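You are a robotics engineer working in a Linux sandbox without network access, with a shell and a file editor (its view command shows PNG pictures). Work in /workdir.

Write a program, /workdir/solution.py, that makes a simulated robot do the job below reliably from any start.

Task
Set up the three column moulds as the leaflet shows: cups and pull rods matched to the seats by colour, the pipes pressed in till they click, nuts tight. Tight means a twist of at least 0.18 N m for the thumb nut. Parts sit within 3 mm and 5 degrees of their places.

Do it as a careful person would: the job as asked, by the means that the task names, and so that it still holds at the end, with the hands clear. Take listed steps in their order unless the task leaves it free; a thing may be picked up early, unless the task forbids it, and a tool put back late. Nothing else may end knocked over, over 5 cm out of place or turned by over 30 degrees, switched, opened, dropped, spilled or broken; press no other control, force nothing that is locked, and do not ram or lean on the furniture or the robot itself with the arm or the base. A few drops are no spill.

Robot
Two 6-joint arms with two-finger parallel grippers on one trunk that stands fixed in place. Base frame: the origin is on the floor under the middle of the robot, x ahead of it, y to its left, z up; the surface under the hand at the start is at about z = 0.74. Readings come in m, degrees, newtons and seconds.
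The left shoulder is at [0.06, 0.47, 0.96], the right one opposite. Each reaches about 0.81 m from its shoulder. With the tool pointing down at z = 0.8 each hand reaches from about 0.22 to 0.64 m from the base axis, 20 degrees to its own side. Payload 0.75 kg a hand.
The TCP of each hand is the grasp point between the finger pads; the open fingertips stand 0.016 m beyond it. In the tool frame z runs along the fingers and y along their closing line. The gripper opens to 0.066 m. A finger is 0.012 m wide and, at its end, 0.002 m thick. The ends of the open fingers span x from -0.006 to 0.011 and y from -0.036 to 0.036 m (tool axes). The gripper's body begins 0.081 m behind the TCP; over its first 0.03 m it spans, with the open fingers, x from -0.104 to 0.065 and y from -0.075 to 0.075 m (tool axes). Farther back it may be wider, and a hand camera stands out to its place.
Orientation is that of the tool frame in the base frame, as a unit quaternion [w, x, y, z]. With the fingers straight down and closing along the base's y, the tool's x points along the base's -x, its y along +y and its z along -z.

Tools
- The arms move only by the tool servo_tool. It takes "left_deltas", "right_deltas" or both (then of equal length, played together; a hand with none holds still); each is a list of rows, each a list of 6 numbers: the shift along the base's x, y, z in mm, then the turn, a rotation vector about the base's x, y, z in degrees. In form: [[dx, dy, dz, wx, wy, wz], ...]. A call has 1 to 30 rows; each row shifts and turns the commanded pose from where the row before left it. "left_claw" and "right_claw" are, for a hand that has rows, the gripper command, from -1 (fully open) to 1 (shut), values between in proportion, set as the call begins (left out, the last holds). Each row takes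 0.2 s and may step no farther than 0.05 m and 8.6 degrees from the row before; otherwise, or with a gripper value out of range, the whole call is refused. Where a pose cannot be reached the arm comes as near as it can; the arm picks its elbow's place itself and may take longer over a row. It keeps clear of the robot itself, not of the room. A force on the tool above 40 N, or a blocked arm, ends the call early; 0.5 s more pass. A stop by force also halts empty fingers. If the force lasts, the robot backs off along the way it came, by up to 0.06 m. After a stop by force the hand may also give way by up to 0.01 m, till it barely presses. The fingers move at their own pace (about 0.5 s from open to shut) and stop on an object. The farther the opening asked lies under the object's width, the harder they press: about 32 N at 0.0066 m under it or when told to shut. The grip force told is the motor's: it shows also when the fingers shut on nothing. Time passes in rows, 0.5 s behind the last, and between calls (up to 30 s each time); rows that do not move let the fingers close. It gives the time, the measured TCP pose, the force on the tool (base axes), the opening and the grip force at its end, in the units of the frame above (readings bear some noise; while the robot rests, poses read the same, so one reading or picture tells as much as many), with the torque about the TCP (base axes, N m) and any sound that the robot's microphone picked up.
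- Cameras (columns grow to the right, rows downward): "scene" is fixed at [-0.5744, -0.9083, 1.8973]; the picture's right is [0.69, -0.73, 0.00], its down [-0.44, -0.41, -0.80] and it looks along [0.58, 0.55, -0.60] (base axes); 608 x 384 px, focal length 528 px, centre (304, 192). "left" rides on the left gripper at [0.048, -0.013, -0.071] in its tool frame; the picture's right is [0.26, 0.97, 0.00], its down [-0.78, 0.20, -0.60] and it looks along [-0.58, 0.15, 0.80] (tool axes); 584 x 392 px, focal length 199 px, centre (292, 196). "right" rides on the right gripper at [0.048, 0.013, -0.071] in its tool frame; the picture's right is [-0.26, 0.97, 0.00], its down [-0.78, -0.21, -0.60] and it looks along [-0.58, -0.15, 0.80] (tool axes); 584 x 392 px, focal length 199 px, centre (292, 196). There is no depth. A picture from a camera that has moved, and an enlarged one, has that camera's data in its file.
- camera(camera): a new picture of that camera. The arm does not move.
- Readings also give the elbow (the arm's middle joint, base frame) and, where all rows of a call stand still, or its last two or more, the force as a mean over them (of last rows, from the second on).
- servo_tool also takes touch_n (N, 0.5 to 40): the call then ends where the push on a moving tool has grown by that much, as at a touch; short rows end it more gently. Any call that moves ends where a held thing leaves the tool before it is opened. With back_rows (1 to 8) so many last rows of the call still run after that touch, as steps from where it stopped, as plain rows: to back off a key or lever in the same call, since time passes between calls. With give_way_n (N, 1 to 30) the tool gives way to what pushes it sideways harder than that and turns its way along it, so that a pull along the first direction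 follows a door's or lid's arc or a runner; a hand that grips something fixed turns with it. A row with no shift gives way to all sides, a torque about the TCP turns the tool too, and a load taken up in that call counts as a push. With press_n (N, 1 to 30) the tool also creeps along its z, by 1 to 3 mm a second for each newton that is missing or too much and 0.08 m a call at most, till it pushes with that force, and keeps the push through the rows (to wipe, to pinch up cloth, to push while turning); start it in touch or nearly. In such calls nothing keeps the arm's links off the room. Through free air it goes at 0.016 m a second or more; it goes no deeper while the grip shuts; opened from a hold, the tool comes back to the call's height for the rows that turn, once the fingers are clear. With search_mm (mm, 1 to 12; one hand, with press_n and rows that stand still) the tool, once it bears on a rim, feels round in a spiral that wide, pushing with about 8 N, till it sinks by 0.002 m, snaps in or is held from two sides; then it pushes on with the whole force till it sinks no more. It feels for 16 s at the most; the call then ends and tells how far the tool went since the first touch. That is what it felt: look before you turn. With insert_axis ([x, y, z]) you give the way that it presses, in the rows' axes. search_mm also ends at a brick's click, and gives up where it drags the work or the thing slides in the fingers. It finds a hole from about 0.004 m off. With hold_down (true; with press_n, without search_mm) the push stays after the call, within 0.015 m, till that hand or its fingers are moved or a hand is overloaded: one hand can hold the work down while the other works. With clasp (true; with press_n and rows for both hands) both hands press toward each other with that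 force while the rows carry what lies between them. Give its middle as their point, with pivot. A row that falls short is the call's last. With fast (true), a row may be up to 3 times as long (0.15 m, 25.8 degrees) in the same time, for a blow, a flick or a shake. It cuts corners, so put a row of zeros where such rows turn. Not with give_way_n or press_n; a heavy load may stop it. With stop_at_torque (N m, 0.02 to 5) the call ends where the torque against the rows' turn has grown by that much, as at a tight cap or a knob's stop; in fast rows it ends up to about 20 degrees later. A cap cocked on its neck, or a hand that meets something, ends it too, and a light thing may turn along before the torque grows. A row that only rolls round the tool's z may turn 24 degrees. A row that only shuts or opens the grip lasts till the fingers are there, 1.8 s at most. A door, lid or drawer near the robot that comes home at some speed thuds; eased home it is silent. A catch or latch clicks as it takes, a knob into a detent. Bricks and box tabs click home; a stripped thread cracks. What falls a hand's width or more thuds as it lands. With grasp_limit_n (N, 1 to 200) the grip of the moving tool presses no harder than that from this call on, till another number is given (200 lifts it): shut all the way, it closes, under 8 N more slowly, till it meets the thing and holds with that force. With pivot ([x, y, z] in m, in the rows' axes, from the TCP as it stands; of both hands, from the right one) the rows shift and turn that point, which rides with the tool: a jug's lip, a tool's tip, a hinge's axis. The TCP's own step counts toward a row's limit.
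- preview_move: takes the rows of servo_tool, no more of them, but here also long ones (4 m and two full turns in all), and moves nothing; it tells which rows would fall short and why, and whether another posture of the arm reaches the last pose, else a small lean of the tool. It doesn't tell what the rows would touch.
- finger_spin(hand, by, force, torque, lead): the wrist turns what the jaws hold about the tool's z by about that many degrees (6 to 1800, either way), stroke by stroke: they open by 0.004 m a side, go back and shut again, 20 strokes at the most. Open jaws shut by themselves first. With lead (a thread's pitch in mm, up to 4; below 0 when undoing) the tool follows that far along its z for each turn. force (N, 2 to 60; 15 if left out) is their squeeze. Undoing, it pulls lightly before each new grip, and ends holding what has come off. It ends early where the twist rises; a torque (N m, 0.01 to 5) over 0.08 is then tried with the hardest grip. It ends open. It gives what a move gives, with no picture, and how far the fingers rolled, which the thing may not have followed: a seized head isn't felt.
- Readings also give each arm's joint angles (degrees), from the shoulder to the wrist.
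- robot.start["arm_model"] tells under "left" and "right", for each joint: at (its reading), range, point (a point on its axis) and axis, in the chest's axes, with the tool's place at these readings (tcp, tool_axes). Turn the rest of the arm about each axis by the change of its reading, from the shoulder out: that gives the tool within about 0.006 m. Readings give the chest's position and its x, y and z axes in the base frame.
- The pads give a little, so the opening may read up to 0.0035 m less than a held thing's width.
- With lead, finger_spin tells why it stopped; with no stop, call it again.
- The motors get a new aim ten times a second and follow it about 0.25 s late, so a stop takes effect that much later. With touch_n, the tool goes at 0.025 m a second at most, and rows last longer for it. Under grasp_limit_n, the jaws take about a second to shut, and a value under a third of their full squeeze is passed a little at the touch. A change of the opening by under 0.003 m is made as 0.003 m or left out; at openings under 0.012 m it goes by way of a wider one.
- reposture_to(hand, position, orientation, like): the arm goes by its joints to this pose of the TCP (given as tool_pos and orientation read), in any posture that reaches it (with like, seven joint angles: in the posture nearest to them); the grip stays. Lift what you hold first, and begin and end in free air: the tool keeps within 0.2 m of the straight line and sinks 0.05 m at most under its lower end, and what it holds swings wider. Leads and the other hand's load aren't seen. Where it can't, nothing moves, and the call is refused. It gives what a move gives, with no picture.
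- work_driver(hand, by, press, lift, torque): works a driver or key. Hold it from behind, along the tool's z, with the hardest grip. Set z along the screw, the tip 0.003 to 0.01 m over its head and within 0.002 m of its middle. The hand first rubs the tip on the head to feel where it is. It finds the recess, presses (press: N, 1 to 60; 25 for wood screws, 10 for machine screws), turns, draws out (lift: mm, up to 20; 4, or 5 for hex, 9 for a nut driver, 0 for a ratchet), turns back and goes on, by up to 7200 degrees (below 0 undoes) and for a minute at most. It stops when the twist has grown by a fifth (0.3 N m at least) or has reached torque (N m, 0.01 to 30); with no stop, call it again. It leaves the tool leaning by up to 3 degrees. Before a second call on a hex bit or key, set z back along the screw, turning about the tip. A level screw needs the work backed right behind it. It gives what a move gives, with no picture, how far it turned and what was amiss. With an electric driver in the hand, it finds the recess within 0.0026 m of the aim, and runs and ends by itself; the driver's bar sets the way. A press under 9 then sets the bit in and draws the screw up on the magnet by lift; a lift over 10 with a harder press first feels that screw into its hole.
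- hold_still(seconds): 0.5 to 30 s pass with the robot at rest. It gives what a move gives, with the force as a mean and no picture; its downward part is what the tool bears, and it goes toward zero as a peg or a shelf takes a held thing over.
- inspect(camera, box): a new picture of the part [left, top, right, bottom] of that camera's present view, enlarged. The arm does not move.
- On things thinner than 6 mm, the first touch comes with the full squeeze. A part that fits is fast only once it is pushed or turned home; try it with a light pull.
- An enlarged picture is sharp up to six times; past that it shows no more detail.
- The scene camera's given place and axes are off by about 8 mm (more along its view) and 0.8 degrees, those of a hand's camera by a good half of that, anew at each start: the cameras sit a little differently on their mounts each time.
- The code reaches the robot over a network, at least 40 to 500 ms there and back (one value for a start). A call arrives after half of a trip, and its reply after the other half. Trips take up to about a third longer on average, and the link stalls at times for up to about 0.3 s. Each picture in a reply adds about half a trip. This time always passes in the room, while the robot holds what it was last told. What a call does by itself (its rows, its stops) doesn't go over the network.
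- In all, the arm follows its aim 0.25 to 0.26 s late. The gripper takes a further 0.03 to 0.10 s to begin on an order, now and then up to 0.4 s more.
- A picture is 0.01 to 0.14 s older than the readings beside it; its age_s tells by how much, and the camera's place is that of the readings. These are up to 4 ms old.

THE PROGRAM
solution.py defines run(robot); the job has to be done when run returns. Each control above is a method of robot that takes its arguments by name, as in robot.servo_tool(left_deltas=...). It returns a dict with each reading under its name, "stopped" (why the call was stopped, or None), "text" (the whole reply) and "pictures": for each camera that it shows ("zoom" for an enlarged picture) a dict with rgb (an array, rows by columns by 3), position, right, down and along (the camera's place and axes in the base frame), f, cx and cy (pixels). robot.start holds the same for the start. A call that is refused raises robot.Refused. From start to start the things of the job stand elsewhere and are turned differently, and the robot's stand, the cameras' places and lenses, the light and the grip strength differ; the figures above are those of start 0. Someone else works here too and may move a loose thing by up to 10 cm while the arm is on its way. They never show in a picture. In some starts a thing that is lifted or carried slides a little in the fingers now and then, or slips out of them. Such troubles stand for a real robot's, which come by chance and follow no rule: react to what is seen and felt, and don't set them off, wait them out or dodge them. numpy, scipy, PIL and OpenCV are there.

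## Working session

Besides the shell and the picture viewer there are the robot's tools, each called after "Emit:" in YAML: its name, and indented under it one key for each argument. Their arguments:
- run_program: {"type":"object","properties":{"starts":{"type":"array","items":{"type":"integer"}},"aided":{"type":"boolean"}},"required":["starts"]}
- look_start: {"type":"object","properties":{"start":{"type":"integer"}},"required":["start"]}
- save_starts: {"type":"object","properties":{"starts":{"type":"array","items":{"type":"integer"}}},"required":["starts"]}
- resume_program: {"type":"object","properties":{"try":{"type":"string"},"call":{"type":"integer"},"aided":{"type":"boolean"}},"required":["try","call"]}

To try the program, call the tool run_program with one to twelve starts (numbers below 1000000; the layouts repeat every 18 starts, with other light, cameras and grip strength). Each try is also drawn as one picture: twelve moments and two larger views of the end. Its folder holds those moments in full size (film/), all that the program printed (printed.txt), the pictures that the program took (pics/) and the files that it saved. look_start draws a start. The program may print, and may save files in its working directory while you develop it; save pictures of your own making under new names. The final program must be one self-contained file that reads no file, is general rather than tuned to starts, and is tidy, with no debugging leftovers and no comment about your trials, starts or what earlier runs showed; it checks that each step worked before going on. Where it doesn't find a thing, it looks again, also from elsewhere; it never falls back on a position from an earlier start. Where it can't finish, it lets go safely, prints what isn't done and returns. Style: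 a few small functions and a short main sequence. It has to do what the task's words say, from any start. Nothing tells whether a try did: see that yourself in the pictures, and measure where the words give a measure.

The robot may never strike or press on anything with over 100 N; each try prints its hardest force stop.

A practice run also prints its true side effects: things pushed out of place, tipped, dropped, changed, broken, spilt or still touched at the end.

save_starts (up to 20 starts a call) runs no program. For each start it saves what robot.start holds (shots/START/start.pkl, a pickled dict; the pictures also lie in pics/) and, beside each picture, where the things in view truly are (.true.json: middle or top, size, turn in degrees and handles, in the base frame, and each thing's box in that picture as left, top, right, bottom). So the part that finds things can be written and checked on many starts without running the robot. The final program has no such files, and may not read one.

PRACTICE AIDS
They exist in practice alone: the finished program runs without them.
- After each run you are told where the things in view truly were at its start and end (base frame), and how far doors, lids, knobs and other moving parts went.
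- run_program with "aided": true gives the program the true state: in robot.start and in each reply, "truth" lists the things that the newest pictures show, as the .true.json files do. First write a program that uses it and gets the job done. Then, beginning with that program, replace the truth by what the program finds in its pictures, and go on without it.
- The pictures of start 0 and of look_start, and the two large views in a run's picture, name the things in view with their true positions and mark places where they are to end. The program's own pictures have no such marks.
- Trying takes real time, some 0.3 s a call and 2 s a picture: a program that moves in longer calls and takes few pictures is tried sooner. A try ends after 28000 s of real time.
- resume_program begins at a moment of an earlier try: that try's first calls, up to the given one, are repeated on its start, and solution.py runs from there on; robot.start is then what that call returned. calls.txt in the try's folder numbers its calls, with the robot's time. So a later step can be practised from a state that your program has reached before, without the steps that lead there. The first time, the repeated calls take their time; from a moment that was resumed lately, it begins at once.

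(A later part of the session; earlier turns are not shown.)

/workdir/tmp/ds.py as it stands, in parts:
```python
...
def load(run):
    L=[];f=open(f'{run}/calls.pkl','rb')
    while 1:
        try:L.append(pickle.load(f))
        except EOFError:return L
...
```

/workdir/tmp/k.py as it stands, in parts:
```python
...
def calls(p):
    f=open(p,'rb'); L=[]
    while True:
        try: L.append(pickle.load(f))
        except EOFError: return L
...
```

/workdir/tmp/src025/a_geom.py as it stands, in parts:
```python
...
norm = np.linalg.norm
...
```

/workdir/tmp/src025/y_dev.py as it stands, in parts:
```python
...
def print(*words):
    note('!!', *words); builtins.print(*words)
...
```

Emit:
run_program:
  starts: [38,39,40,42,45,46,47,48,49,50,51,53]
  aided: true

```text
start 38: the program ran to its end; ended at 2151 s after 922 calls; force stops 0; side effects: none; picture: runs/025_start38/film.png
truly, at the start (base frame, m): column mould base middle [0.509, -0.118, 0.803], turned -85.0 degrees; pink base cup middle [0.366, -0.088, 0.756], turned -95.0 degrees; pink pull rod middle [0.587, -0.428, 0.833], turned 88.0 degrees; pouring collar middle [0.392, 0.111, 0.761], turned 95.0 degrees; yellow base cup middle [0.369, -0.156, 0.756], turned 90.0 degrees; yellow pull rod middle [0.367, -0.421, 0.833], turned 88.0 degrees; pouring collar middle [0.476, 0.104, 0.761], turned 153.0 degrees; blue base cup middle [0.369, 0.004, 0.756], turned 90.0 degrees; blue pull rod middle [0.45, -0.431, 0.833], turned -61.0 degrees; pouring collar middle [0.575, 0.128, 0.761], turned 95.0 degrees; wooden brace middle [0.479, -0.347, 0.749], turned 178.0 degrees; mould pipe middle [0.384, 0.192, 0.804], turned 95.0 degrees; mould pipe middle [0.448, 0.211, 0.804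], turned 172.0 degrees; mould pipe middle [0.568, 0.209, 0.804], turned 95.0 degrees; thumb nut middle [0.297, -0.204, 0.749], turned -110.0 degrees; thumb nut middle [0.393, -0.228, 0.753], turned 90.0 degrees
truly, at the end (base frame, m): column mould base middle [0.506, -0.122, 0.803], turned -87.0 degrees; pink base cup middle [0.507, -0.051, 0.776], turned -156.0 degrees; pink pull rod middle [0.507, -0.051, 0.857], turned 59.0 degrees; pouring collar middle [0.513, -0.193, 0.895], turned 69.0 degrees; yellow base cup middle [0.51, -0.122, 0.776], turned 159.0 degrees; yellow pull rod middle [0.511, -0.122, 0.857], turned 75.0 degrees; pouring collar middle [0.509, -0.122, 0.895], turned 126.0 degrees; blue base cup middle [0.513, -0.193, 0.776], turned -13.0 degrees; blue pull rod middle [0.512, -0.193, 0.857], turned -44.0 degrees; pouring collar middle [0.507, -0.051, 0.895], turned 128.0 degrees; wooden brace middle [0.51, -0.122, 0.85], turned 93.0 degrees; mould pipe middle [0.51, -0.122, 0.828], turned 53.0 degrees; mould pipe middle [0.507, -0.051, 0.828], turned 23.0 degrees; mould pipe middle [0.513, -0.193, 0.828], turned 38.0 degrees; thumb nut middle [0.503, 0.015, 0.864], turned 19.0 degrees; thumb nut middle [0.515, -0.259, 0.864], turned -2.0 degrees
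The three moulds are set up.

start 39: the program ran to its end; ended at 2202 s after 1147 calls; force stops 0; side effects: none; picture: runs/025_start39/film.png
truly, at the start (base frame, m): column mould base middle [0.523, -0.119, 0.803], turned -84.0 degrees; pink base cup middle [0.35, -0.079, 0.756], turned 104.0 degrees; pink pull rod middle [0.55, -0.429, 0.833], turned 90.0 degrees; pouring collar middle [0.377, 0.127, 0.761], turned 86.0 degrees; yellow base cup middle [0.369, -0.156, 0.756], turned 90.0 degrees; yellow pull rod middle [0.33, -0.428, 0.833], turned 90.0 degrees; pouring collar middle [0.46, 0.101, 0.761], turned 64.0 degrees; blue base cup middle [0.369, 0.004, 0.756], turned 90.0 degrees; blue pull rod middle [0.44, -0.428, 0.833], turned 90.0 degrees; pouring collar middle [0.56, 0.114, 0.761], turned 86.0 degrees; wooden brace middle [0.44, -0.35, 0.749], turned 180.0 degrees; mould pipe middle [0.383, 0.209, 0.804], turned 86.0 degrees; mould pipe middle [0.449, 0.221, 0.804], turned 86.0 degrees; mould pipe middle [0.566, 0.195, 0.804], turned 86.0 degrees; thumb nut middle [0.309, -0.244, 0.751], turned -68.0 degrees; thumb nut middle [0.393, -0.228, 0.753], turned 90.0 degrees
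truly, at the end (base frame, m): column mould base middle [0.524, -0.123, 0.803], turned -84.0 degrees; pink base cup middle [0.521, -0.051, 0.776], turned -40.0 degrees; pink pull rod middle [0.521, -0.05, 0.857], turned 21.0 degrees; pouring collar middle [0.534, -0.195, 0.895], turned 111.0 degrees; yellow base cup middle [0.528, -0.123, 0.776], turned 18.0 degrees; yellow pull rod middle [0.529, -0.123, 0.857], turned 82.0 degrees; pouring collar middle [0.528, -0.123, 0.895], turned 26.0 degrees; blue base cup middle [0.534, -0.194, 0.776], turned -7.0 degrees; blue pull rod middle [0.535, -0.194, 0.857], turned 83.0 degrees; pouring collar middle [0.521, -0.051, 0.895], turned 119.0 degrees; wooden brace middle [0.528, -0.122, 0.85], turned 96.0 degrees; mould pipe middle [0.528, -0.123, 0.828], turned 60.0 degrees; mould pipe middle [0.521, -0.051, 0.828], turned -179.0 degrees; mould pipe middle [0.534, -0.194, 0.828], turned 63.0 degrees; thumb nut middle [0.514, 0.013, 0.864], turned 90.0 degrees; thumb nut middle [0.54, -0.259, 0.864], turned 46.0 degrees
Trouble: the right arm was stopped: stopped in row 4 (right hand): the held thing left the tool; the commanded pose is now the measured one
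Trouble: the brace does not go in
Trouble: the brace does not go over the pipes
The three moulds are set up.

start 40: the program ran to its end; ended at 2059 s after 1102 calls; force stops 0; side effects: none; picture: runs/025_start40/film.png
truly, at the start (base frame, m): column mould base middle [0.519, -0.059, 0.803], turned -99.0 degrees; pink base cup middle [0.359, -0.017, 0.756], turned -103.0 degrees; pink pull rod middle [0.599, -0.368, 0.833], turned 90.0 degrees; pouring collar middle [0.377, 0.185, 0.761], turned 87.0 degrees; yellow base cup middle [0.369, -0.106, 0.756], turned 90.0 degrees; yellow pull rod middle [0.379, -0.367, 0.833], turned 90.0 degrees; pouring collar middle [0.468, 0.18, 0.761], turned 87.0 degrees; blue base cup middle [0.369, 0.054, 0.756], turned 90.0 degrees; blue pull rod middle [0.489, -0.368, 0.833], turned 90.0 degrees; pouring collar middle [0.56, 0.175, 0.761], turned 87.0 degrees; wooden brace middle [0.49, -0.29, 0.749], turned 180.0 degrees; mould pipe middle [0.381, 0.266, 0.804], turned 87.0 degrees; mould pipe middle [0.498, 0.268, 0.804], turned -28.0 degrees; mould pipe middle [0.565, 0.257, 0.804], turned 87.0 degrees; thumb nut middle [0.294, -0.113, 0.749], turned 152.0 degrees; thumb nut middle [0.393, -0.178, 0.753], turned 90.0 degrees
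truly, at the end (base frame, m): column mould base middle [0.52, -0.059, 0.803], turned -97.0 degrees; pink base cup middle [0.533, 0.012, 0.776], turned -170.0 degrees; pink pull rod middle [0.534, 0.013, 0.857], turned 55.0 degrees; pouring collar middle [0.514, -0.131, 0.895], turned 36.0 degrees; yellow base cup middle [0.523, -0.059, 0.776], turned 69.0 degrees; yellow pull rod middle [0.523, -0.059, 0.857], turned -53.0 degrees; pouring collar middle [0.534, 0.012, 0.895], turned -162.0 degrees; blue base cup middle [0.514, -0.13, 0.776], turned -21.0 degrees; blue pull rod middle [0.515, -0.13, 0.857], turned 113.0 degrees; pouring collar middle [0.522, -0.059, 0.895], turned 170.0 degrees; wooden brace middle [0.523, -0.058, 0.85], turned 83.0 degrees; mould pipe middle [0.523, -0.059, 0.828], turned -131.0 degrees; mould pipe middle [0.514, -0.13, 0.828], turned -82.0 degrees; mould pipe middle [0.533, 0.012, 0.828], turned 123.0 degrees; thumb nut middle [0.541, 0.077, 0.864], turned 145.0 degrees; thumb nut middle [0.505, -0.195, 0.864], turned -57.0 degrees
Trouble: the yellow cup is not where it was
Trouble: the left arm was stopped: stopped in row 5 (left hand): the held thing left the tool; the commanded pose is now the measured one
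Trouble: the brace does not go in
Trouble: the brace does not go in
The three moulds are set up.

start 42: the program ran to its end; ended at 2917 s after 954 calls; force stops 0; side effects: none; picture: runs/025_start42/film.png
truly, at the start (base frame, m): column mould base middle [0.554, -0.103, 0.803], turned -85.0 degrees; pink base cup middle [0.419, -0.076, 0.756], turned 90.0 degrees; pink pull rod middle [0.643, -0.416, 0.833], turned 97.0 degrees; pouring collar middle [0.438, 0.141, 0.761], turned 90.0 degrees; yellow base cup middle [0.411, -0.154, 0.756], turned 3.0 degrees; yellow pull rod middle [0.425, -0.443, 0.833], turned 97.0 degrees; pouring collar middle [0.53, 0.141, 0.761], turned 90.0 degrees; blue base cup middle [0.419, 0.004, 0.756], turned 90.0 degrees; blue pull rod middle [0.581, -0.428, 0.833], turned 27.0 degrees; pouring collar middle [0.622, 0.141, 0.761], turned 90.0 degrees; wooden brace middle [0.525, -0.352, 0.749], turned -173.0 degrees; mould pipe middle [0.438, 0.223, 0.804], turned 90.0 degrees; mould pipe middle [0.53, 0.223, 0.804], turned 90.0 degrees; mould pipe middle [0.622, 0.223, 0.804], turned 90.0 degrees; thumb nut middle [0.351, -0.243, 0.749], turned -118.0 degrees; thumb nut middle [0.443, -0.228, 0.753], turned 90.0 degrees
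truly, at the end (base frame, m): column mould base middle [0.551, -0.103, 0.803], turned -85.0 degrees; pink base cup middle [0.548, -0.031, 0.776], turned 1.0 degrees; pink pull rod middle [0.643, -0.416, 0.833], turned 97.0 degrees; pouring collar middle [0.435, 0.178, 0.761], turned 82.0 degrees; yellow base cup middle [0.554, -0.102, 0.776], turned -48.0 degrees; yellow pull rod middle [0.425, -0.443, 0.833], turned 97.0 degrees; pouring collar middle [0.523, 0.166, 0.767], turned 72.0 degrees; blue base cup middle [0.561, -0.174, 0.776], turned -8.0 degrees; blue pull rod middle [0.581, -0.428, 0.833], turned 27.0 degrees; pouring collar middle [0.617, 0.154, 0.761], turned 82.0 degrees; wooden brace middle [0.555, -0.101, 0.85], turned -85.0 degrees; mould pipe middle [0.548, -0.031, 0.828], turned -60.0 degrees; mould pipe middle [0.554, -0.102, 0.828], turned 19.0 degrees; mould pipe middle [0.561, -0.174, 0.828], turned 37.0 degrees; thumb nut middle [0.542, 0.034, 0.864], turned -45.0 degrees; thumb nut middle [0.153, 0.156, 0.055], turned 7.0 degrees
Trouble: the nut is not where it was
Trouble: no arm can bring the nut to its place
Trouble: no nut is in sight
Trouble: no nut is in sight
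Trouble: no nut is in sight
Trouble: no nut is in sight
Trouble: no arm can bring the nut to its place
Trouble: no nut is in sight
Trouble: no nut is in sight
Not in place: collar, collar, collar, pink rod, yellow rod, blue rod, nut
The job is not finished.

start 45: the program ran to its end; ended at 2423 s after 1347 calls; force stops 0; side effects: none; picture: runs/025_start45/film.png
truly, at the start (base frame, m): column mould base middle [0.525, -0.103, 0.803], turned -91.0 degrees; pink base cup middle [0.384, -0.083, 0.756], turned 23.0 degrees; pink pull rod middle [0.58, -0.427, 0.833], turned 87.0 degrees; pouring collar middle [0.379, 0.126, 0.761], turned 91.0 degrees; yellow base cup middle [0.369, -0.156, 0.756], turned 90.0 degrees; yellow pull rod middle [0.361, -0.418, 0.833], turned 87.0 degrees; pouring collar middle [0.471, 0.127, 0.761], turned 91.0 degrees; blue base cup middle [0.369, 0.004, 0.756], turned 90.0 degrees; blue pull rod middle [0.428, -0.417, 0.833], turned 8.0 degrees; pouring collar middle [0.563, 0.129, 0.761], turned 91.0 degrees; wooden brace middle [0.474, -0.344, 0.749], turned 177.0 degrees; mould pipe middle [0.377, 0.208, 0.804], turned 91.0 degrees; mould pipe middle [0.469, 0.209, 0.804], turned 91.0 degrees; mould pipe middle [0.561, 0.211, 0.804], turned 91.0 degrees; thumb nut middle [0.308, -0.213, 0.751], turned 84.0 degrees; thumb nut middle [0.393, -0.228, 0.753], turned 90.0 degrees
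truly, at the end (base frame, m): column mould base middle [0.533, -0.106, 0.803], turned -95.0 degrees; pink base cup middle [0.542, -0.035, 0.776], turned 134.0 degrees; pink pull rod middle [0.542, -0.034, 0.857], turned 21.0 degrees; pouring collar middle [0.53, -0.177, 0.895], turned 102.0 degrees; yellow base cup middle [0.536, -0.105, 0.776], turned 18.0 degrees; yellow pull rod middle [0.537, -0.104, 0.857], turned -112.0 degrees; pouring collar middle [0.537, -0.105, 0.895], turned 27.0 degrees; blue base cup middle [0.53, -0.177, 0.776], turned -18.0 degrees; blue pull rod middle [0.531, -0.178, 0.857], turned 2.0 degrees; pouring collar middle [0.543, -0.036, 0.895], turned 133.0 degrees; wooden brace middle [0.536, -0.105, 0.85], turned 85.0 degrees; mould pipe middle [0.536, -0.105, 0.828], turned 50.0 degrees; mould pipe middle [0.53, -0.177, 0.828], turned 42.0 degrees; mould pipe middle [0.542, -0.035, 0.828], turned 141.0 degrees; thumb nut middle [0.524, -0.243, 0.864], turned -123.0 degrees; thumb nut middle [0.548, 0.03, 0.864], turned 80.0 degrees
Trouble: the brace does not go in
Trouble: the brace does not go in
Trouble: the pink rod does not go in
The three moulds are set up.

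start 46: the program ran to its end; ended at 2032 s after 1174 calls; force stops 0; side effects: none; picture: runs/025_start46/film.png
truly, at the start (base frame, m): column mould base middle [0.5, -0.124, 0.803], turned -87.0 degrees; pink base cup middle [0.369, -0.076, 0.756], turned 90.0 degrees; pink pull rod middle [0.569, -0.426, 0.833], turned 90.0 degrees; pouring collar middle [0.363, 0.155, 0.761], turned 90.0 degrees; yellow base cup middle [0.369, -0.156, 0.756], turned 90.0 degrees; yellow pull rod middle [0.349, -0.426, 0.833], turned 90.0 degrees; pouring collar middle [0.455, 0.154, 0.761], turned 90.0 degrees; blue base cup middle [0.369, 0.004, 0.756], turned 90.0 degrees; blue pull rod middle [0.474, -0.411, 0.833], turned 1.0 degrees; pouring collar middle [0.547, 0.154, 0.761], turned 90.0 degrees; wooden brace middle [0.459, -0.348, 0.749], turned 180.0 degrees; mould pipe middle [0.363, 0.237, 0.804], turned 90.0 degrees; mould pipe middle [0.426, 0.225, 0.766], turned 30.0 degrees; mould pipe middle [0.547, 0.236, 0.804], turned 90.0 degrees; thumb nut middle [0.308, -0.183, 0.751], turned -34.0 degrees; thumb nut middle [0.393, -0.228, 0.753], turned 90.0 degrees
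truly, at the end (base frame, m): column mould base middle [0.5, -0.124, 0.803], turned -87.0 degrees; pink base cup middle [0.499, -0.052, 0.776], turned 79.0 degrees; pink pull rod middle [0.569, -0.426, 0.833], turned 90.0 degrees; pouring collar middle [0.363, 0.155, 0.761], turned 90.0 degrees; yellow base cup middle [0.503, -0.123, 0.776], turned 125.0 degrees; yellow pull rod middle [0.349, -0.426, 0.833], turned 90.0 degrees; pouring collar middle [0.455, 0.154, 0.761], turned 90.0 degrees; blue base cup middle [0.507, -0.195, 0.776], turned -9.0 degrees; blue pull rod middle [0.474, -0.411, 0.833], turned 1.0 degrees; pouring collar middle [0.547, 0.154, 0.761], turned 90.0 degrees; wooden brace middle [0.459, -0.348, 0.749], turned 180.0 degrees; mould pipe middle [0.39, 0.024, 0.804], turned 129.0 degrees; mould pipe middle [0.439, 0.206, 0.766], turned -56.0 degrees; mould pipe middle [0.507, -0.195, 0.828], turned 38.0 degrees; thumb nut middle [0.309, -0.181, 0.75], turned -25.0 degrees; thumb nut middle [0.397, -0.218, 0.753], turned 90.0 degrees
Trouble: the yellow cup is not where it was
Trouble: the blue cup is not where it was
Trouble: the yellow cup cannot be made out in the fingers
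Trouble: the yellow cup does not stand at its place
Trouble: no yellow cup is in sight
Trouble: the pipe does not go in
Trouble: the pipe does not go in
Trouble: the pipe does not go in
Trouble: the pipe does not go in
Trouble: the pipe does not go in
Trouble: the pipe does not go in
Trouble: the pipe does not go in
Trouble: the pipe does not go in
Trouble: the pipe does not go in
Not in place: brace, collar, collar, collar, pipe, pipe, pink rod, yellow rod, blue rod, nut, nut
The job is not finished.

start 47: the program ran to its end; ended at 2123 s after 1106 calls; force stops 0; side effects: none; picture: runs/025_start47/film.png
truly, at the start (base frame, m): column mould base middle [0.519, -0.118, 0.803], turned -95.0 degrees; pink base cup middle [0.388, -0.066, 0.756], turned -105.0 degrees; pink pull rod middle [0.561, -0.422, 0.833], turned 92.0 degrees; pouring collar middle [0.363, 0.115, 0.761], turned 92.0 degrees; yellow base cup middle [0.388, -0.141, 0.756], turned 174.0 degrees; yellow pull rod middle [0.341, -0.428, 0.833], turned 92.0 degrees; pouring collar middle [0.455, 0.117, 0.761], turned 92.0 degrees; blue base cup middle [0.369, 0.004, 0.756], turned 90.0 degrees; blue pull rod middle [0.464, -0.435, 0.833], turned -177.0 degrees; pouring collar middle [0.547, 0.12, 0.761], turned 92.0 degrees; wooden brace middle [0.449, -0.347, 0.749], turned -178.0 degrees; mould pipe middle [0.36, 0.197, 0.804], turned 92.0 degrees; mould pipe middle [0.428, 0.215, 0.804], turned -145.0 degrees; mould pipe middle [0.544, 0.202, 0.804], turned 92.0 degrees; thumb nut middle [0.308, -0.197, 0.751], turned 82.0 degrees; thumb nut middle [0.393, -0.228, 0.753], turned 90.0 degrees
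truly, at the end (base frame, m): column mould base middle [0.526, -0.12, 0.803], turned -101.0 degrees; pink base cup middle [0.542, -0.05, 0.776], turned -12.0 degrees; pink pull rod middle [0.542, -0.049, 0.857], turned -113.0 degrees; pouring collar middle [0.516, -0.191, 0.895], turned 66.0 degrees; yellow base cup middle [0.53, -0.12, 0.776], turned -149.0 degrees; yellow pull rod middle [0.53, -0.119, 0.857], turned -53.0 degrees; pouring collar middle [0.53, -0.12, 0.895], turned 37.0 degrees; blue base cup middle [0.516, -0.191, 0.776], turned -28.0 degrees; blue pull rod middle [0.517, -0.191, 0.857], turned -126.0 degrees; pouring collar middle [0.543, -0.05, 0.895], turned 123.0 degrees; wooden brace middle [0.53, -0.121, 0.85], turned -101.0 degrees; mould pipe middle [0.53, -0.12, 0.828], turned 41.0 degrees; mould pipe middle [0.542, -0.05, 0.828], turned 54.0 degrees; mould pipe middle [0.516, -0.191, 0.828], turned 37.0 degrees; thumb nut middle [0.555, 0.014, 0.864], turned 28.0 degrees; thumb nut middle [0.503, -0.255, 0.864], turned -29.0 degrees
Trouble: the brace does not go over the pipes
Trouble: the nut does not go in
Trouble: the collar is not where it was
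The three moulds are set up.

start 48: the program ran to its end; ended at 2264 s after 1153 calls; force stops 0; side effects: none; picture: runs/025_start48/film.png
truly, at the start (base frame, m): column mould base middle [0.505, -0.107, 0.803], turned -91.0 degrees; pink base cup middle [0.369, -0.076, 0.756], turned 90.0 degrees; pink pull rod middle [0.607, -0.427, 0.833], turned 88.0 degrees; pouring collar middle [0.367, 0.127, 0.761], turned 90.0 degrees; yellow base cup middle [0.369, -0.156, 0.756], turned 90.0 degrees; yellow pull rod middle [0.387, -0.42, 0.833], turned 88.0 degrees; pouring collar middle [0.459, 0.127, 0.761], turned 90.0 degrees; blue base cup middle [0.369, 0.004, 0.756], turned 90.0 degrees; blue pull rod middle [0.497, -0.424, 0.833], turned 88.0 degrees; pouring collar middle [0.551, 0.126, 0.761], turned 90.0 degrees; wooden brace middle [0.5, -0.346, 0.749], turned 178.0 degrees; mould pipe middle [0.367, 0.209, 0.804], turned 90.0 degrees; mould pipe middle [0.467, 0.223, 0.766], turned 99.0 degrees; mould pipe middle [0.551, 0.208, 0.804], turned 90.0 degrees; thumb nut middle [0.292, -0.238, 0.749], turned 174.0 degrees; thumb nut middle [0.393, -0.228, 0.753], turned 90.0 degrees
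truly, at the end (base frame, m): column mould base middle [0.521, -0.108, 0.803], turned -95.0 degrees; pink base cup middle [0.531, -0.037, 0.776], turned -157.0 degrees; pink pull rod middle [0.531, -0.037, 0.857], turned -129.0 degrees; pouring collar middle [0.518, -0.179, 0.895], turned 56.0 degrees; yellow base cup middle [0.524, -0.108, 0.776], turned 114.0 degrees; yellow pull rod middle [0.525, -0.108, 0.857], turned -82.0 degrees; pouring collar middle [0.524, -0.109, 0.895], turned 115.0 degrees; blue base cup middle [0.518, -0.18, 0.776], turned -27.0 degrees; blue pull rod middle [0.519, -0.179, 0.857], turned 113.0 degrees; pouring collar middle [0.531, -0.037, 0.895], turned 142.0 degrees; wooden brace middle [0.524, -0.108, 0.85], turned -96.0 degrees; mould pipe middle [0.524, -0.108, 0.828], turned 70.0 degrees; mould pipe middle [0.531, -0.037, 0.828], turned 109.0 degrees; mould pipe middle [0.518, -0.18, 0.828], turned 44.0 degrees; thumb nut middle [0.537, 0.028, 0.864], turned 80.0 degrees; thumb nut middle [0.511, -0.245, 0.864], turned -55.0 degrees
Trouble: no pipe is in sight
Trouble: the brace has left the fingers
Trouble: the nut has left the fingers
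Trouble: the hand does not get down to the nut
The three moulds are set up.

start 49: the program ran to its end; ended at 1697 s after 827 calls; force stops 0; side effects: none; picture: runs/025_start49/film.png
truly, at the start (base frame, m): column mould base middle [0.457, -0.046, 0.803], turned -88.0 degrees; pink base cup middle [0.319, -0.026, 0.756], turned 90.0 degrees; pink pull rod middle [0.539, -0.388, 0.833], turned 86.0 degrees; pouring collar middle [0.335, 0.181, 0.761], turned 92.0 degrees; yellow base cup middle [0.329, -0.091, 0.756], turned -88.0 degrees; yellow pull rod middle [0.32, -0.373, 0.833], turned 86.0 degrees; pouring collar middle [0.435, 0.197, 0.761], turned 166.0 degrees; blue base cup middle [0.319, 0.054, 0.756], turned 90.0 degrees; blue pull rod middle [0.429, -0.381, 0.833], turned 86.0 degrees; pouring collar middle [0.519, 0.189, 0.761], turned 92.0 degrees; wooden brace middle [0.435, -0.303, 0.749], turned 176.0 degrees; mould pipe middle [0.332, 0.263, 0.804], turned 92.0 degrees; mould pipe middle [0.424, 0.267, 0.804], turned 92.0 degrees; mould pipe middle [0.516, 0.27, 0.804], turned 92.0 degrees; thumb nut middle [0.29, -0.151, 0.753], turned 176.0 degrees; thumb nut middle [0.343, -0.178, 0.753], turned 90.0 degrees
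truly, at the end (base frame, m): column mould base middle [0.45, -0.046, 0.803], turned -87.0 degrees; pink base cup middle [0.45, 0.026, 0.776], turned -163.0 degrees; pink pull rod middle [0.451, 0.026, 0.857], turned -120.0 degrees; pouring collar middle [0.457, -0.117, 0.895], turned 21.0 degrees; yellow base cup middle [0.454, -0.046, 0.776], turned -41.0 degrees; yellow pull rod middle [0.455, -0.046, 0.857], turned 134.0 degrees; pouring collar middle [0.45, 0.025, 0.895], turned -57.0 degrees; blue base cup middle [0.457, -0.117, 0.776], turned -13.0 degrees; blue pull rod middle [0.457, -0.116, 0.857], turned 135.0 degrees; pouring collar middle [0.454, -0.047, 0.895], turned 171.0 degrees; wooden brace middle [0.454, -0.046, 0.85], turned 93.0 degrees; mould pipe middle [0.45, 0.026, 0.828], turned 62.0 degrees; mould pipe middle [0.454, -0.046, 0.828], turned -70.0 degrees; mould pipe middle [0.457, -0.117, 0.828], turned 22.0 degrees; thumb nut middle [0.447, 0.091, 0.864], turned 179.0 degrees; thumb nut middle [0.459, -0.183, 0.864], turned 133.0 degrees
Trouble: the nut is not where it was
The three moulds are set up.

start 50: the program ran to its end; ended at 2400 s after 1190 calls; force stops 0; side effects: none; picture: runs/025_start50/film.png
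truly, at the start (base frame, m): column mould base middle [0.529, -0.111, 0.803], turned -92.0 degrees; pink base cup middle [0.382, -0.08, 0.756], turned 106.0 degrees; pink pull rod middle [0.612, -0.427, 0.833], turned 88.0 degrees; pouring collar middle [0.394, 0.131, 0.761], turned 92.0 degrees; yellow base cup middle [0.369, -0.156, 0.756], turned 90.0 degrees; yellow pull rod middle [0.392, -0.42, 0.833], turned 88.0 degrees; pouring collar middle [0.495, 0.136, 0.761], turned -150.0 degrees; blue base cup middle [0.369, 0.004, 0.756], turned 90.0 degrees; blue pull rod middle [0.474, -0.432, 0.833], turned 147.0 degrees; pouring collar middle [0.578, 0.139, 0.761], turned 92.0 degrees; wooden brace middle [0.505, -0.346, 0.749], turned 178.0 degrees; mould pipe middle [0.39, 0.213, 0.804], turned 92.0 degrees; mould pipe middle [0.482, 0.217, 0.804], turned 92.0 degrees; mould pipe middle [0.574, 0.221, 0.804], turned 92.0 degrees; thumb nut middle [0.295, -0.238, 0.749], turned 118.0 degrees; thumb nut middle [0.393, -0.228, 0.753], turned 90.0 degrees
truly, at the end (base frame, m): column mould base middle [0.542, -0.109, 0.803], turned -98.0 degrees; pink base cup middle [0.555, -0.039, 0.776], turned -175.0 degrees; pink pull rod middle [0.556, -0.038, 0.857], turned 35.0 degrees; pouring collar middle [0.536, -0.182, 0.895], turned 84.0 degrees; yellow base cup middle [0.546, -0.109, 0.776], turned 21.0 degrees; yellow pull rod middle [0.547, -0.11, 0.857], turned -40.0 degrees; pouring collar middle [0.546, -0.109, 0.895], turned 173.0 degrees; blue base cup middle [0.536, -0.181, 0.776], turned -23.0 degrees; blue pull rod middle [0.536, -0.181, 0.857], turned 155.0 degrees; pouring collar middle [0.556, -0.039, 0.895], turned 130.0 degrees; wooden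 brace middle [0.545, -0.109, 0.85], turned 82.0 degrees; mould pipe middle [0.555, -0.039, 0.828], turned -130.0 degrees; mould pipe middle [0.536, -0.181, 0.828], turned 41.0 degrees; mould pipe middle [0.546, -0.109, 0.828], turned 40.0 degrees; thumb nut middle [0.527, -0.245, 0.864], turned 33.0 degrees; thumb nut middle [0.563, 0.026, 0.864], turned 33.0 degrees
Trouble: the pink cup has left the fingers
Trouble: the nut does not go in
Trouble: the collar has left the fingers
The three moulds are set up.

start 51: the program ran to its end; ended at 2506 s after 1188 calls; force stops 0; side effects: none; picture: runs/025_start51/film.png
truly, at the start (base frame, m): column mould base middle [0.501, -0.102, 0.803], turned -89.0 degrees; pink base cup middle [0.369, -0.076, 0.756], turned 90.0 degrees; pink pull rod middle [0.596, -0.423, 0.833], turned 91.0 degrees; pouring collar middle [0.392, 0.148, 0.761], turned 84.0 degrees; yellow base cup middle [0.369, -0.156, 0.756], turned 90.0 degrees; yellow pull rod middle [0.376, -0.426, 0.833], turned 91.0 degrees; pouring collar middle [0.482, 0.149, 0.761], turned 4.0 degrees; blue base cup middle [0.369, 0.004, 0.756], turned 90.0 degrees; blue pull rod middle [0.441, -0.432, 0.833], turned 136.0 degrees; pouring collar middle [0.576, 0.13, 0.761], turned 84.0 degrees; wooden brace middle [0.485, -0.346, 0.749], turned -179.0 degrees; mould pipe middle [0.4, 0.23, 0.804], turned 84.0 degrees; mould pipe middle [0.492, 0.221, 0.804], turned 84.0 degrees; mould pipe middle [0.584, 0.212, 0.804], turned 84.0 degrees; thumb nut middle [0.289, -0.223, 0.749], turned -163.0 degrees; thumb nut middle [0.393, -0.228, 0.753], turned 90.0 degrees
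truly, at the end (base frame, m): column mould base middle [0.513, -0.101, 0.803], turned -90.0 degrees; pink base cup middle [0.517, -0.029, 0.776], turned -151.0 degrees; pink pull rod middle [0.517, -0.029, 0.857], turned -180.0 degrees; pouring collar middle [0.517, -0.173, 0.895], turned 22.0 degrees; yellow base cup middle [0.516, -0.101, 0.776], turned 126.0 degrees; yellow pull rod middle [0.517, -0.1, 0.857], turned -117.0 degrees; pouring collar middle [0.517, -0.1, 0.895], turned 19.0 degrees; blue base cup middle [0.516, -0.173, 0.776], turned 0.0 degrees; blue pull rod middle [0.517, -0.172, 0.857], turned 167.0 degrees; pouring collar middle [0.517, -0.03, 0.895], turned 146.0 degrees; wooden brace middle [0.516, -0.1, 0.85], turned 90.0 degrees; mould pipe middle [0.516, -0.101, 0.828], turned 76.0 degrees; mould pipe middle [0.517, -0.029, 0.828], turned 176.0 degrees; mould pipe middle [0.516, -0.173, 0.828], turned 10.0 degrees; thumb nut middle [0.517, 0.036, 0.864], turned -146.0 degrees; thumb nut middle [0.515, -0.238, 0.864], turned -94.0 degrees
Trouble: the brace does not go in
Trouble: the brace does not go in
The three moulds are set up.

start 53: the program ran to its end; ended at 2270 s after 1095 calls; force stops 0; side effects: none; picture: runs/025_start53/film.png
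truly, at the start (base frame, m): column mould base middle [0.524, -0.115, 0.803], turned -94.0 degrees; pink base cup middle [0.369, -0.076, 0.756], turned 90.0 degrees; pink pull rod middle [0.552, -0.426, 0.833], turned 91.0 degrees; pouring collar middle [0.393, 0.137, 0.761], turned 92.0 degrees; yellow base cup middle [0.369, -0.156, 0.756], turned 90.0 degrees; yellow pull rod middle [0.332, -0.431, 0.833], turned 91.0 degrees; pouring collar middle [0.477, 0.117, 0.761], turned 38.0 degrees; blue base cup middle [0.369, 0.004, 0.756], turned 90.0 degrees; blue pull rod middle [0.469, -0.422, 0.833], turned 65.0 degrees; pouring collar middle [0.577, 0.143, 0.761], turned 92.0 degrees; wooden brace middle [0.44, -0.35, 0.749], turned -179.0 degrees; mould pipe middle [0.391, 0.218, 0.804], turned 92.0 degrees; mould pipe middle [0.483, 0.222, 0.804], turned 92.0 degrees; mould pipe middle [0.575, 0.225, 0.804], turned 92.0 degrees; thumb nut middle [0.301, -0.188, 0.749], turned -34.0 degrees; thumb nut middle [0.393, -0.228, 0.753], turned 90.0 degrees
truly, at the end (base frame, m): column mould base middle [0.538, -0.12, 0.803], turned -103.0 degrees; pink base cup middle [0.558, -0.052, 0.776], turned -167.0 degrees; pink pull rod middle [0.558, -0.051, 0.857], turned 31.0 degrees; pouring collar middle [0.526, -0.191, 0.895], turned 35.0 degrees; yellow base cup middle [0.542, -0.121, 0.776], turned 30.0 degrees; yellow pull rod middle [0.542, -0.12, 0.857], turned -43.0 degrees; pouring collar middle [0.542, -0.121, 0.895], turned -35.0 degrees; blue base cup middle [0.526, -0.191, 0.776], turned -27.0 degrees; blue pull rod middle [0.526, -0.19, 0.857], turned 83.0 degrees; pouring collar middle [0.558, -0.052, 0.895], turned 140.0 degrees; wooden brace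 middle [0.542, -0.122, 0.85], turned -103.0 degrees; mould pipe middle [0.526, -0.191, 0.828], turned 36.0 degrees; mould pipe middle [0.542, -0.121, 0.828], turned 32.0 degrees; mould pipe middle [0.558, -0.052, 0.828], turned 92.0 degrees; thumb nut middle [0.572, 0.012, 0.864], turned -69.0 degrees; thumb nut middle [0.51, -0.255, 0.864], turned -16.0 degrees
Trouble: the collar does not go in
The three moulds are set up.
```

```bash
cd /workdir; cat lg; grep -n "^==\|^!!\|^fetch\|^found\|^closer" runs/025_start42/log.txt | cut -c1-160 | sed -n 14,80p
```

```text
#!/bin/bash
grep -vE '^(t:|left_|right_|chest)' runs/$1/log.txt | sed -E "s/\{'left_deltas': /L/;s/\{'right_deltas': /R/;s/'(left|right)_claw'/c/;s/ miss \[[^]]*\]/${MISS:+&}/;s/  +/ /g;s/\[ /[/g" | cut -c1-${W:-200}
21:found pink rod 0.68 [ 652.4 -381.1  833.7] 0.21
22:closer blue rod 0.6 [ 588.4 -395.1  833.2] (np.float64(0.65), array([ 590.1, -395.2,  833.8]), 0)
23:found blue rod 0.65 [ 590.1 -395.2  833.6] 0.18
28:found collar 0.7 [605.1 174.6 761.5] 0.56
29:found pipe 0.69 [416.  246.4 804.3] 0.6
30:closer pipe 0.51 [597.1 254.9 805. ] (np.float64(0.58), array([598.7, 256. , 807.1]), 0) (np.float64(0.54), array([506.2, 250.6, 807.2]), 0)
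31:closer pipe 0.47 [507.6 250.9 804.6] (np.float64(0.64), array([506.3, 250.6, 808.2]), 0) (np.float64(0.33), array([602.4, 257.5, 809.1]), 0)
32:found pipe 0.64 [506.2 250.5 807. ] 0.62
33:closer pipe 0.48 [596.6 253.8 804.8] (np.float64(0.56), array([597.9, 255.8, 806.3]), 0)
34:found pipe 0.56 [597.8 255.8 805.7] 0.43
35:== put_in pink cup call 17 t 32 cpu 24
36:fetch pink cup 2.22 ('right', 24) 
74:== put_in yellow cup call 48 t 87 cpu 28
75:fetch yellow cup 1.14 ('right', 12) 
114:== put_in blue cup call 80 t 138 cpu 32
115:fetch blue cup 0.65 ('right', 12) 
153:== put_pipe pipe call 111 t 192 cpu 37
154:fetch pipe 5.79 ('left', 24) relay [410.   24.1 744.1] 0
177:fetch pipe 0.53 ('right', 12) 
231:== put_pipe pipe call 170 t 299 cpu 51
232:fetch pipe 6.88 ('left', 24) relay [410.   24.1 744.1] 0
255:fetch pipe 1.7 ('right', 24) 
300:== put_pipe pipe call 221 t 388 cpu 64
301:fetch pipe 6.91 ('left', 48) 
346:== put_brace brace call 255 t 448 cpu 70
347:fetch brace 8.82 ('right', 12) 
401:== put_nut nut call 296 t 517 cpu 77
402:fetch nut 9.37 ('right', 60) 
804:== put_nut nut call 600 t 1256 cpu 107
805:fetch nut 1.85 ('right', 0) 
810:!! Trouble: the nut is not where it was
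819:closer nut 0.5 [ 440.9 -440.2  756.5] (np.float64(0.33), array([ 506.7, -429. ,  756.5]), 54) (np.float64(0.27), array([ 369.4, -433.4,  756.3]), 54)
822:closer nut 0.42 [583.3 176.7 756.9]
825:closer nut 0.4 [ 606.2 -504.8  753.1] (np.float64(0.28), array([ 641. , -403.8,  757. ]), 90) (np.float64(0.26), array([ 580.6, -410.3,  756.5]), 54)
826:closer nut 0.38 [ 538.1 -418.6  756.5] (np.float64(0.37), array([ 561.2, -413.3,  756.5]), 54) (np.float64(0.28), array([ 640.9, -403.6,  757.2]), 90)
827:found nut 0.5 [ 622.2 -339.4  756.3] 63.4
828:!! Trouble: no arm can bring the nut to its place
832:closer nut 0.51 [ 679.2 -403.7  757. ] (np.float64(0.32), array([ 679.6, -403.8,  757.8]), 90) (np.float64(0.28), array([ 681.4, -319.2,  757.2]), 90)
835:closer nut 0.44 [ 412.  -441.4  756.4] (np.float64(0.35), array([ 411. , -441.6,  756.4]), 54)
838:closer nut 0.41 [ 689.3 -399.2  756.5] (np.float64(0.33), array([ 677.1, -402.2,  756.2]), 54) (np.float64(0.3), array([ 609.1, -508.2,  752.1]), 0)
845:closer nut 0.39 [ 554.1 -232.8  868.3] (np.float64(0.39), array([ 643.7, -346.8,  757.3]), 90) (np.float64(0.33), array([ 667.9, -285.4,  756.5]), 54)
846:closer nut 0.38 [417.9 219.5 757.5] (np.float64(0.36), array([377.7, 149.5, 756.4]), 54) (np.float64(0.25), array([425. , 223.8, 757.5]), 90)
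849:closer nut 0.4 [ 560.7 -416.2  756.5] (np.float64(0.34), array([ 588.8, -414.1,  756.1]), 54) (np.float64(0.28), array([ 607.1, -500.2,  757.3]), 90)
858:closer nut 0.48 [425.9 220.2 757.3] (np.float64(0.33), array([428.3, 220.9, 758. ]), 90)
861:closer nut 0.39 [624.5 201.2 757.3] (np.float64(0.38), array([625.7, 198.5, 757.6]), 90) (np.float64(0.26), array([540.5, 191. , 756.6]), 54)
866:closer nut 0.46 [523.8 323.2 757.2] (np.float64(0.38), array([529.8, 321.4, 757.4]), 90)
867:closer nut 0.41 [625.  191.9 757.3] (np.float64(0.31), array([621.9, 190.1, 757.2]), 90) (np.float64(0.25), array([637.3, 288.3, 756.3]), 54)
870:closer nut 0.44 [270.9 143.7 756.2]
873:closer nut 0.54 [499.3 325.  757.2] (np.float64(0.36), array([527.9, 321.4, 757.1]), 90) (np.float64(0.35), array([497.1, 325.8, 757. ]), 90)
876:closer nut 0.48 [520.6 322.3 757.3] (np.float64(0.35), array([513.8, 233.3, 757.3]), 90) (np.float64(0.35), array([554.2, 218.8, 757.3]), 90)
877:!! Trouble: no nut is in sight
883:closer nut 0.38 [ 530.2 -427.   757.3] (np.float64(0.3), array([ 573.8, -419.6,  757.4]), 90) (np.float64(0.25), array([ 536.3, -425.8,  756.2]), 54)
886:closer nut 0.41 [ 562.8 -416.9  756.5] (np.float64(0.34), array([ 540.4, -419.9,  756.6]), 54)
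889:closer nut 0.47 [ 440.5 -440.5  756.3] (np.float64(0.4), array([ 438.4, -439.6,  756.2]), 54) (np.float64(0.33), array([ 497.1, -430.1,  756.5]), 54)
892:closer nut 0.42 [ 415.2 -438.1  756.6] (np.float64(0.36), array([ 498.1, -424.8,  756.5]), 54) (np.float64(0.36), array([ 457.3, -431.6,  756.3]), 54)
897:closer nut 0.44 [582.7 180.9 757.1]
900:closer nut 0.39 [ 410.5 -440.7  756.4] (np.float64(0.35), array([ 475.7, -405.7,  757.3]), 90) (np.float64(0.35), array([ 409.2, -441. ,  756.4]), 54)
903:closer nut 0.39 [269.8 147.6 756.2] (np.float64(0.35), array([277.1, 146.2, 757.8]), 90)
910:closer nut 0.4 [431.5 220.1 757.1] (np.float64(0.34), array([427.3, 221.6, 757.4]), 90)
911:closer nut 0.39 [620.1 199.7 757.4] (np.float64(0.35), array([621.8, 147.6, 757.6]), 90) (np.float64(0.34), array([619.7, 197.2, 756.7]), 54)
914:closer nut 0.45 [624.2 202.4 757.3] (np.float64(0.37), array([623.1, 201.8, 757.5]), 90) (np.float64(0.31), array([539.7, 195.1, 756.9]), 90)
917:closer nut 0.38 [520.1 323.9 757.4] (np.float64(0.31), array([535.4, 319.7, 757.2]), 90)
920:closer nut 0.44 [627.5 193.9 757.3] (np.float64(0.38), array([627.4, 193. , 756.7]), 90) (np.float64(0.3), array([611.8, 147.1, 757.6]), 90)
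923:closer nut 0.44 [624.8 191.9 757.3] (np.float64(0.35), array([593.4, 122.7, 757.4]), 90) (np.float64(0.32), array([619.5, 191. , 757.2]), 90)
924:closer nut 0.39 [523.5 323.2 757.3] (np.float64(0.32), array([619.5, 191. , 757.2]), 90) (np.float64(0.37), array([528. , 322. , 757.3]), 90)
927:closer nut 0.48 [368.4 151.4 756. ]
928:closer nut 0.47 [519.9 322.2 757.4] (np.float64(0.36), array([518.1, 322.2, 757.5]), 90) (np.float64(0.35), array([552.3, 219.7, 757.3]), 90)
```

```bash
cd /workdir; sed -n '790,818p' runs/025_start42/log.txt | cut -c1-220; cat > tmp/tr.py <<'E'
import pickle,sys,numpy as np
run,pat=sys.argv[1],sys.argv[2]
f=open(f'/workdir/runs/{run}/calls.pkl','rb');last=None
while 1:
    try:c=pickle.load(f)
    except EOFError:break
    T=c['r'].get('truth')
    if T:
        cur=sorted((t['name'][-12:],tuple(np.round(np.array(t['centre'])*1000).astype(int).tolist()),t['tilt']) for t in T if pat in t['name'])
        for x in cur:
            if last is None or not any(np.linalg.norm(np.subtract(x[1],y[1]))<float(sys.argv[3]) for y in last): print(c['n'],x); last=(last or [])+[x]
E
python3 tmp/tr.py 025_start42 nut 4 | head -40; grep -n "heard\|sound" runs/025_start42/log.txt | cut -c1-200 | head
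```

```text
   #594 t1248  {'left_deltas': 2, 'left_claw': 1.0} [544.2  44.1 870.9] miss [-0.11 -0.26 0.55 -0.27 -0.87 -1.07] F [-8.0, 4.0, 1.0] o 25.9 
turned 48 4 0.45 -0.22 25.9 [-0.7 -0.7  0.7 -0.2 -0.6 -1.3]
   #595 t1249  {'left_deltas': 2, 'left_claw': 1.0} [544.   43.2 872.6] miss [-0.13 -0.26 0.52 -0.22 -0.87 -1.44] F [-7.9, 2.7, -0.4] o 25.9 
turned 48 5 0.45 -0.41 25.9 [-1.1 -0.5  0.8 -0.3 -0.5 -1.6]
   #596 t1251  {'left_deltas': 5} [544.   43.3 872.5] miss [-0.12 -0.25 0.50 -0.22 -0.83 -1.34] F [-4.9, 3.41, -2.61] o 25.9 
   #597 t1252  {'left_deltas': 3, 'left_claw': -0.35} [543.5  43.2 872.6] miss [-0.06 -0.18 0.39 -0.54 -0.55 -1.48] F [-6.42, 4.49, -1.19] o 44.9 
   #598 t1256  {'left_deltas': 13} [543.7  42.  908.5] miss [-0.04 0.68 -0.57 -0.31 0.17 -0.05] F [0.7, -0.7, -3.3] o 44.9 
   look #600 left right bas:0.58/243+130(3.2) bra:0.50/207+349(0.7) pip:0.74/85+203(0.2) cup:0.43/15+115(0.0) nut:0.93/134+93(0.4)
nut at [  0.1   0.2   0.3  -0.2  -0.2 152.5]
     ~ nut tilt 0.2 true [542.  34. 864.] -45.0 0 err [5.  0.8 0.2]
     ~ base tilt 0.0 true [ 551. -103.  803.] -85.0 0 err [0. 0. 0.]
tight at 0.34
     ~ nut tilt 0.2 true [542.  34. 864.] -45.0 0 err [5.  0.8 0.2]
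     ~ base tilt 0.0 true [ 551. -103.  803.] -85.0 0 err [0. 0. 0.]
== put_nut nut call 600 t 1256 cpu 107
fetch nut 1.85 ('right', 0) 
   #601 t1260  {'left_deltas': 8, 'left_claw': -1.0} [ 357.8  176.9 1039.7] miss [-0.68 -0.10 -2.15 1.57 0.87 -2.23] F [5.3, -2.3, 0.6] o 65.9 
   look #602 left bas:0.59/212(1.7) nut:0.78/42(0.5) col:0.13/53(0.2) pip:0.42/37(0.1) cup:0.53/24(0.1)
   #603 t1263  {'right_deltas': 10, 'right_claw': -0.35} [ 437.3 -217.   798.6] miss [0.47 0.97 0.39 0.97 -0.35 0.44] F [-4.6, -4.7, 2.0] o 44.7 
   look #604 right bas:0.74/250(0.4) nut:0.01/58(0.1) cup:0.31/38(0.1) pip:0.55/19(0.2)
!! Trouble: the nut is not where it was
   #605 t1265  {'right_deltas': 3, 'right_claw': -0.9} [ 439.  -217.1  798.2] miss [0.48 1.14 0.16 0.53 -0.44 0.47] F [-2.76, -2.77, 1.42] o 62.7 
   #606 t1268  {'right_deltas': 14} [ 441.  -217.1  846.8] miss [-0.00 0.54 -0.62 -0.19 0.28 0.07] F [0.3, 0.4, -3.9] o 62.7 
   #607 t1271  {'right_deltas': 10, 'right_claw': -1.0} [ 305.7 -232.6 1034.6] miss [-0.58 0.00 -1.02 -0.43 0.58 -0.46] F [4.8, 3.4, 0.9] o 65.7 
   look #608 right bas:0.74/161(0.4) rod:0.63/40(0.4) pip:0.61/41(0.8) bra:0.79/70(0.1) cup:0.28/41(0.1) rod:0.63/53(0.6) rod:0.54/39(0.3)
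   #609 t1281  {'right_deltas': 4, 'right_claw': -1.0} [ 424.6 -263.6 1013.9] miss [0.42 0.50 0.70 0.09 0.18 1.23] F [-4.9, -2.8, -2.2] o 65.7 
   look #610 right bas:0.81/323(0.5) pip:0.40/14(0.3) rod:0.75/119(0.6) bra:0.80/125(0.1) pip:0.98/14(0.1) rod:0.71/58(0.4) cup:0.36/41(0.2) cup:0.19/41(0.1) rod:0.54/106(0.1) cup:0.32/28(0.0)
   #611 t1290  {'right_deltas': 5, 'right_claw': -1.0} [ 301.5 -321.3 1150.7] miss [-0.04 -0.06 -1.47 -0.48 -0.13 -0.15] F [2.2, 2.1, 2.5] o 65.7 
   look #612 right bas:0.77/272(1.6) rod:0.63/106(0.3) rod:0.56/95(0.2) bra:0.79/108(0.1) rod:0.66/92(0.1) cup:0.33/32(0.0) cup:0.30/30(0.1) cup:0.51/30(0.0)
1 ('thumb nut', (351, -243, 749), 0)
1 ('thumb nut', (443, -228, 753), 0)
306 ('thumb nut', (351, -243, 780), 3)
306 ('thumb nut', (440, -233, 778), 6)
307 ('thumb nut', (256, 122, 413), 116)
307 ('thumb nut', (550, 32, 898), 24)
308 ('thumb nut', (236, 121, 72), 126)
309 ('thumb nut', (199, 133, 86), 134)
310 ('thumb nut', (153, 156, 55), 180)
312 ('thumb nut', (537, 27, 877), 1)
321 ('thumb nut', (543, 31, 880), 2)
322 ('thumb nut', (543, 31, 876), 1)
323 ('thumb nut', (541, 27, 876), 0)
332 ('thumb nut', (541, 27, 880), 1)
336 ('thumb nut', (540, 27, 886), 1)
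350 ('thumb nut', (546, 34, 879), 2)
356 ('thumb nut', (543, 25, 884), 0)
374 ('thumb nut', (537, 30, 883), 1)
377 ('thumb nut', (542, 27, 891), 1)
413 ('thumb nut', (542, 34, 883), 2)
415 ('thumb nut', (544, 34, 870), 0)
506 ('thumb nut', (541, 34, 867), 0)
223:   #165 t293  {'right_deltas': 5} [ 561.1 -167.7  885.1] miss [0.02 0.20 -0.82 0.08 1.06 0.02] F [-5.11, -2.91, 18.64] o 43.0 {'heard': 'snap'}
292:   #216 t382  {'right_deltas': 5} [551.5 -94.1 887. ] miss [-0.29 -0.35 -0.06 1.17 0.43 -0.12] F [-3.2, -3.18, 16.82] o 42.8 {'heard': 'snap'}
338:   #250 t442  {'left_deltas': 5} [553.8 -21.  870.4] miss [-0.02 -0.27 -0.33 0.60 1.30 -0.00] F [-5.65, 4.53, 19.61] o 43.0 {'heard': 'snap'}
```

```bash
cd /workdir; sed -n '401,425p' runs/025_start42/log.txt | cut -c1-200; ls runs/025_start42/v029* runs/025_start42/v030*; ls runs/025_start42/film | head -20
```

```text
== put_nut nut call 296 t 517 cpu 77
fetch nut 9.37 ('right', 60) 
   #297 t526  {'right_deltas': 30, 'right_claw': -0.35} [ 355.2 -224.5  959. ] miss [-0.17 -15.75 -3.51 -4.08 16.17 -11.92] F [6.2, 7.2, -1.3] o 44.9 
   #298 t528  {'right_deltas': 5, 'right_claw': -0.35} [ 351.8 -228.1  804.2] miss [-0.09 -0.40 0.20 0.34 0.27 -0.41] F [1.3, 1.2, 1.4] o 44.9 
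   look #299 right nut:0.94/80(2.9) nut:0.74/15(0.2) rod:0.87/47(1.1)
   #300 t531  {'right_deltas': 11} [ 352.6 -226.5  777.5] miss [0.25 0.63 -0.83 -0.10 0.68 -0.26] F [-5.0, -6.7, 2.6] o 44.9 
   look #301 right nut:0.81/91(0.9) nut:0.76/52(0.6) rod:0.78/37(0.2)
   #302 t534  {'right_deltas': 9} [ 353.5 -228.2  777.2] miss [-0.05 0.57 -0.80 0.06 0.41 -0.08] F [4.0, 6.3, -4.2] o 44.9 
   #303 t537  {'right_deltas': 10} [ 352.2 -230.4  762.3] miss [-0.05 -0.52 0.63 0.07 -0.19 0.04] F [-3.6, -5.2, 2.8] o 44.9 
   #304 t539  {'right_deltas': 7} [ 353.6 -228.9  758.7] miss [-0.09 -0.10 -0.05 0.07 -0.14 0.18] F [-1.9, -5.3, 4.2] o 44.9 
   #305 t545  {'right_deltas': 3, 'right_claw': 1.0} [ 353.8 -228.9  758.3] miss [-0.03 0.03 -0.12 -0.12 -0.09 0.22] F [-0.12, -0.79, 4.19] o 29.0 
   #306 t546  {'right_deltas': 5} [ 353.1 -228.3  790.3] miss [0.10 0.19 0.10 0.15 -0.60 0.37] F [5.0, 6.1, -6.1] o 28.8 
in hand nut 28.8 33.3
     ~ nut tilt 0.4 true [ 351. -243.  780.] -117.0 3 err [-5.9  6.8 -1.3]
   #307 t551  {'right_deltas': 21} [531.2  47.6 918.4] miss [-0.28 0.57 -1.07 0.57 0.20 -0.39] F [0.8, 0.8, 1.4] o 28.7 
   look #311 right left bas:0.36/20+352(0.2) bra:0.17/170+87(0.3) pip:0.61/130+15(0.3) cup:0.10/96(0.2) nut:0.89/121(4.8)
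   #312 t557  {'right_deltas': 14} [529.5  37.8 898.4] miss [0.53 -5.40 11.67 -1.92 -5.28 3.20] F [-6.4, -8.1, -0.5] o 28.7 
   look #316 right left bas:0.43/191+388(0.1) bra:0.25/178+179(0.2) pip:0.76/52+28(0.1) cup:0.20/91+118(0.5) nut:0.91/155(0.2)
   #317 t561  {'right_deltas': 7} [530.4  39.2 898.3] miss [0.25 -4.06 8.35 -0.48 -3.70 1.97] F [1.3, 2.7, 1.8] o 28.7 
   #318 t563  {'right_deltas': 7} [532.2  37.4 898.2] miss [0.01 -3.99 8.17 -0.33 -3.57 1.65] F [-5.5, -5.1, -0.3] o 28.7 
   #319 t565  {'right_deltas': 6} [534.2  37.1 900.2] miss [-0.01 -2.72 5.44 -0.63 -2.40 1.47] F [-3.2, -3.3, 0.9] o 28.7 
   #320 t566  {'right_deltas': 5} [534.2  36.9 900.1] miss [-0.02 -3.04 6.10 -0.69 -2.71 1.64] F [-2.1, -3.7, 0.4] o 28.7 
   #321 t569  {'right_deltas': 9} [537.1  42.6 902.4] miss [-0.02 1.39 -2.70 0.37 1.25 -0.74] F [-3.6, -3.4, 0.2] o 28.7 
   #322 t571  {'right_deltas': 8} [536.5  42.5 897.5] miss [0.04 -1.59 4.10 -0.48 -1.93 0.75] F [4.5, 7.2, -0.1] o 28.7 
   #323 t574  {'right_deltas': 10} [534.3  37.8 897.5] miss [-0.00 -3.50 7.58 -0.86 -3.85 1.88] F [4.2, 7.0, 1.5] o 28.7 
runs/025_start42/v0291.jpg
runs/025_start42/v0292.jpg
runs/025_start42/v0295.jpg
runs/025_start42/v0296.jpg
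runs/025_start42/v0299.jpg
runs/025_start42/v0301.jpg
00_0s.png
01_87s.png
02_142s.png
03_288s.png
04_453s.png
05_769s.png
06_954s.png
07_1313s.png
08_1626s.png
09_2234s.png
10_2618s.png
11_2917s.png
```

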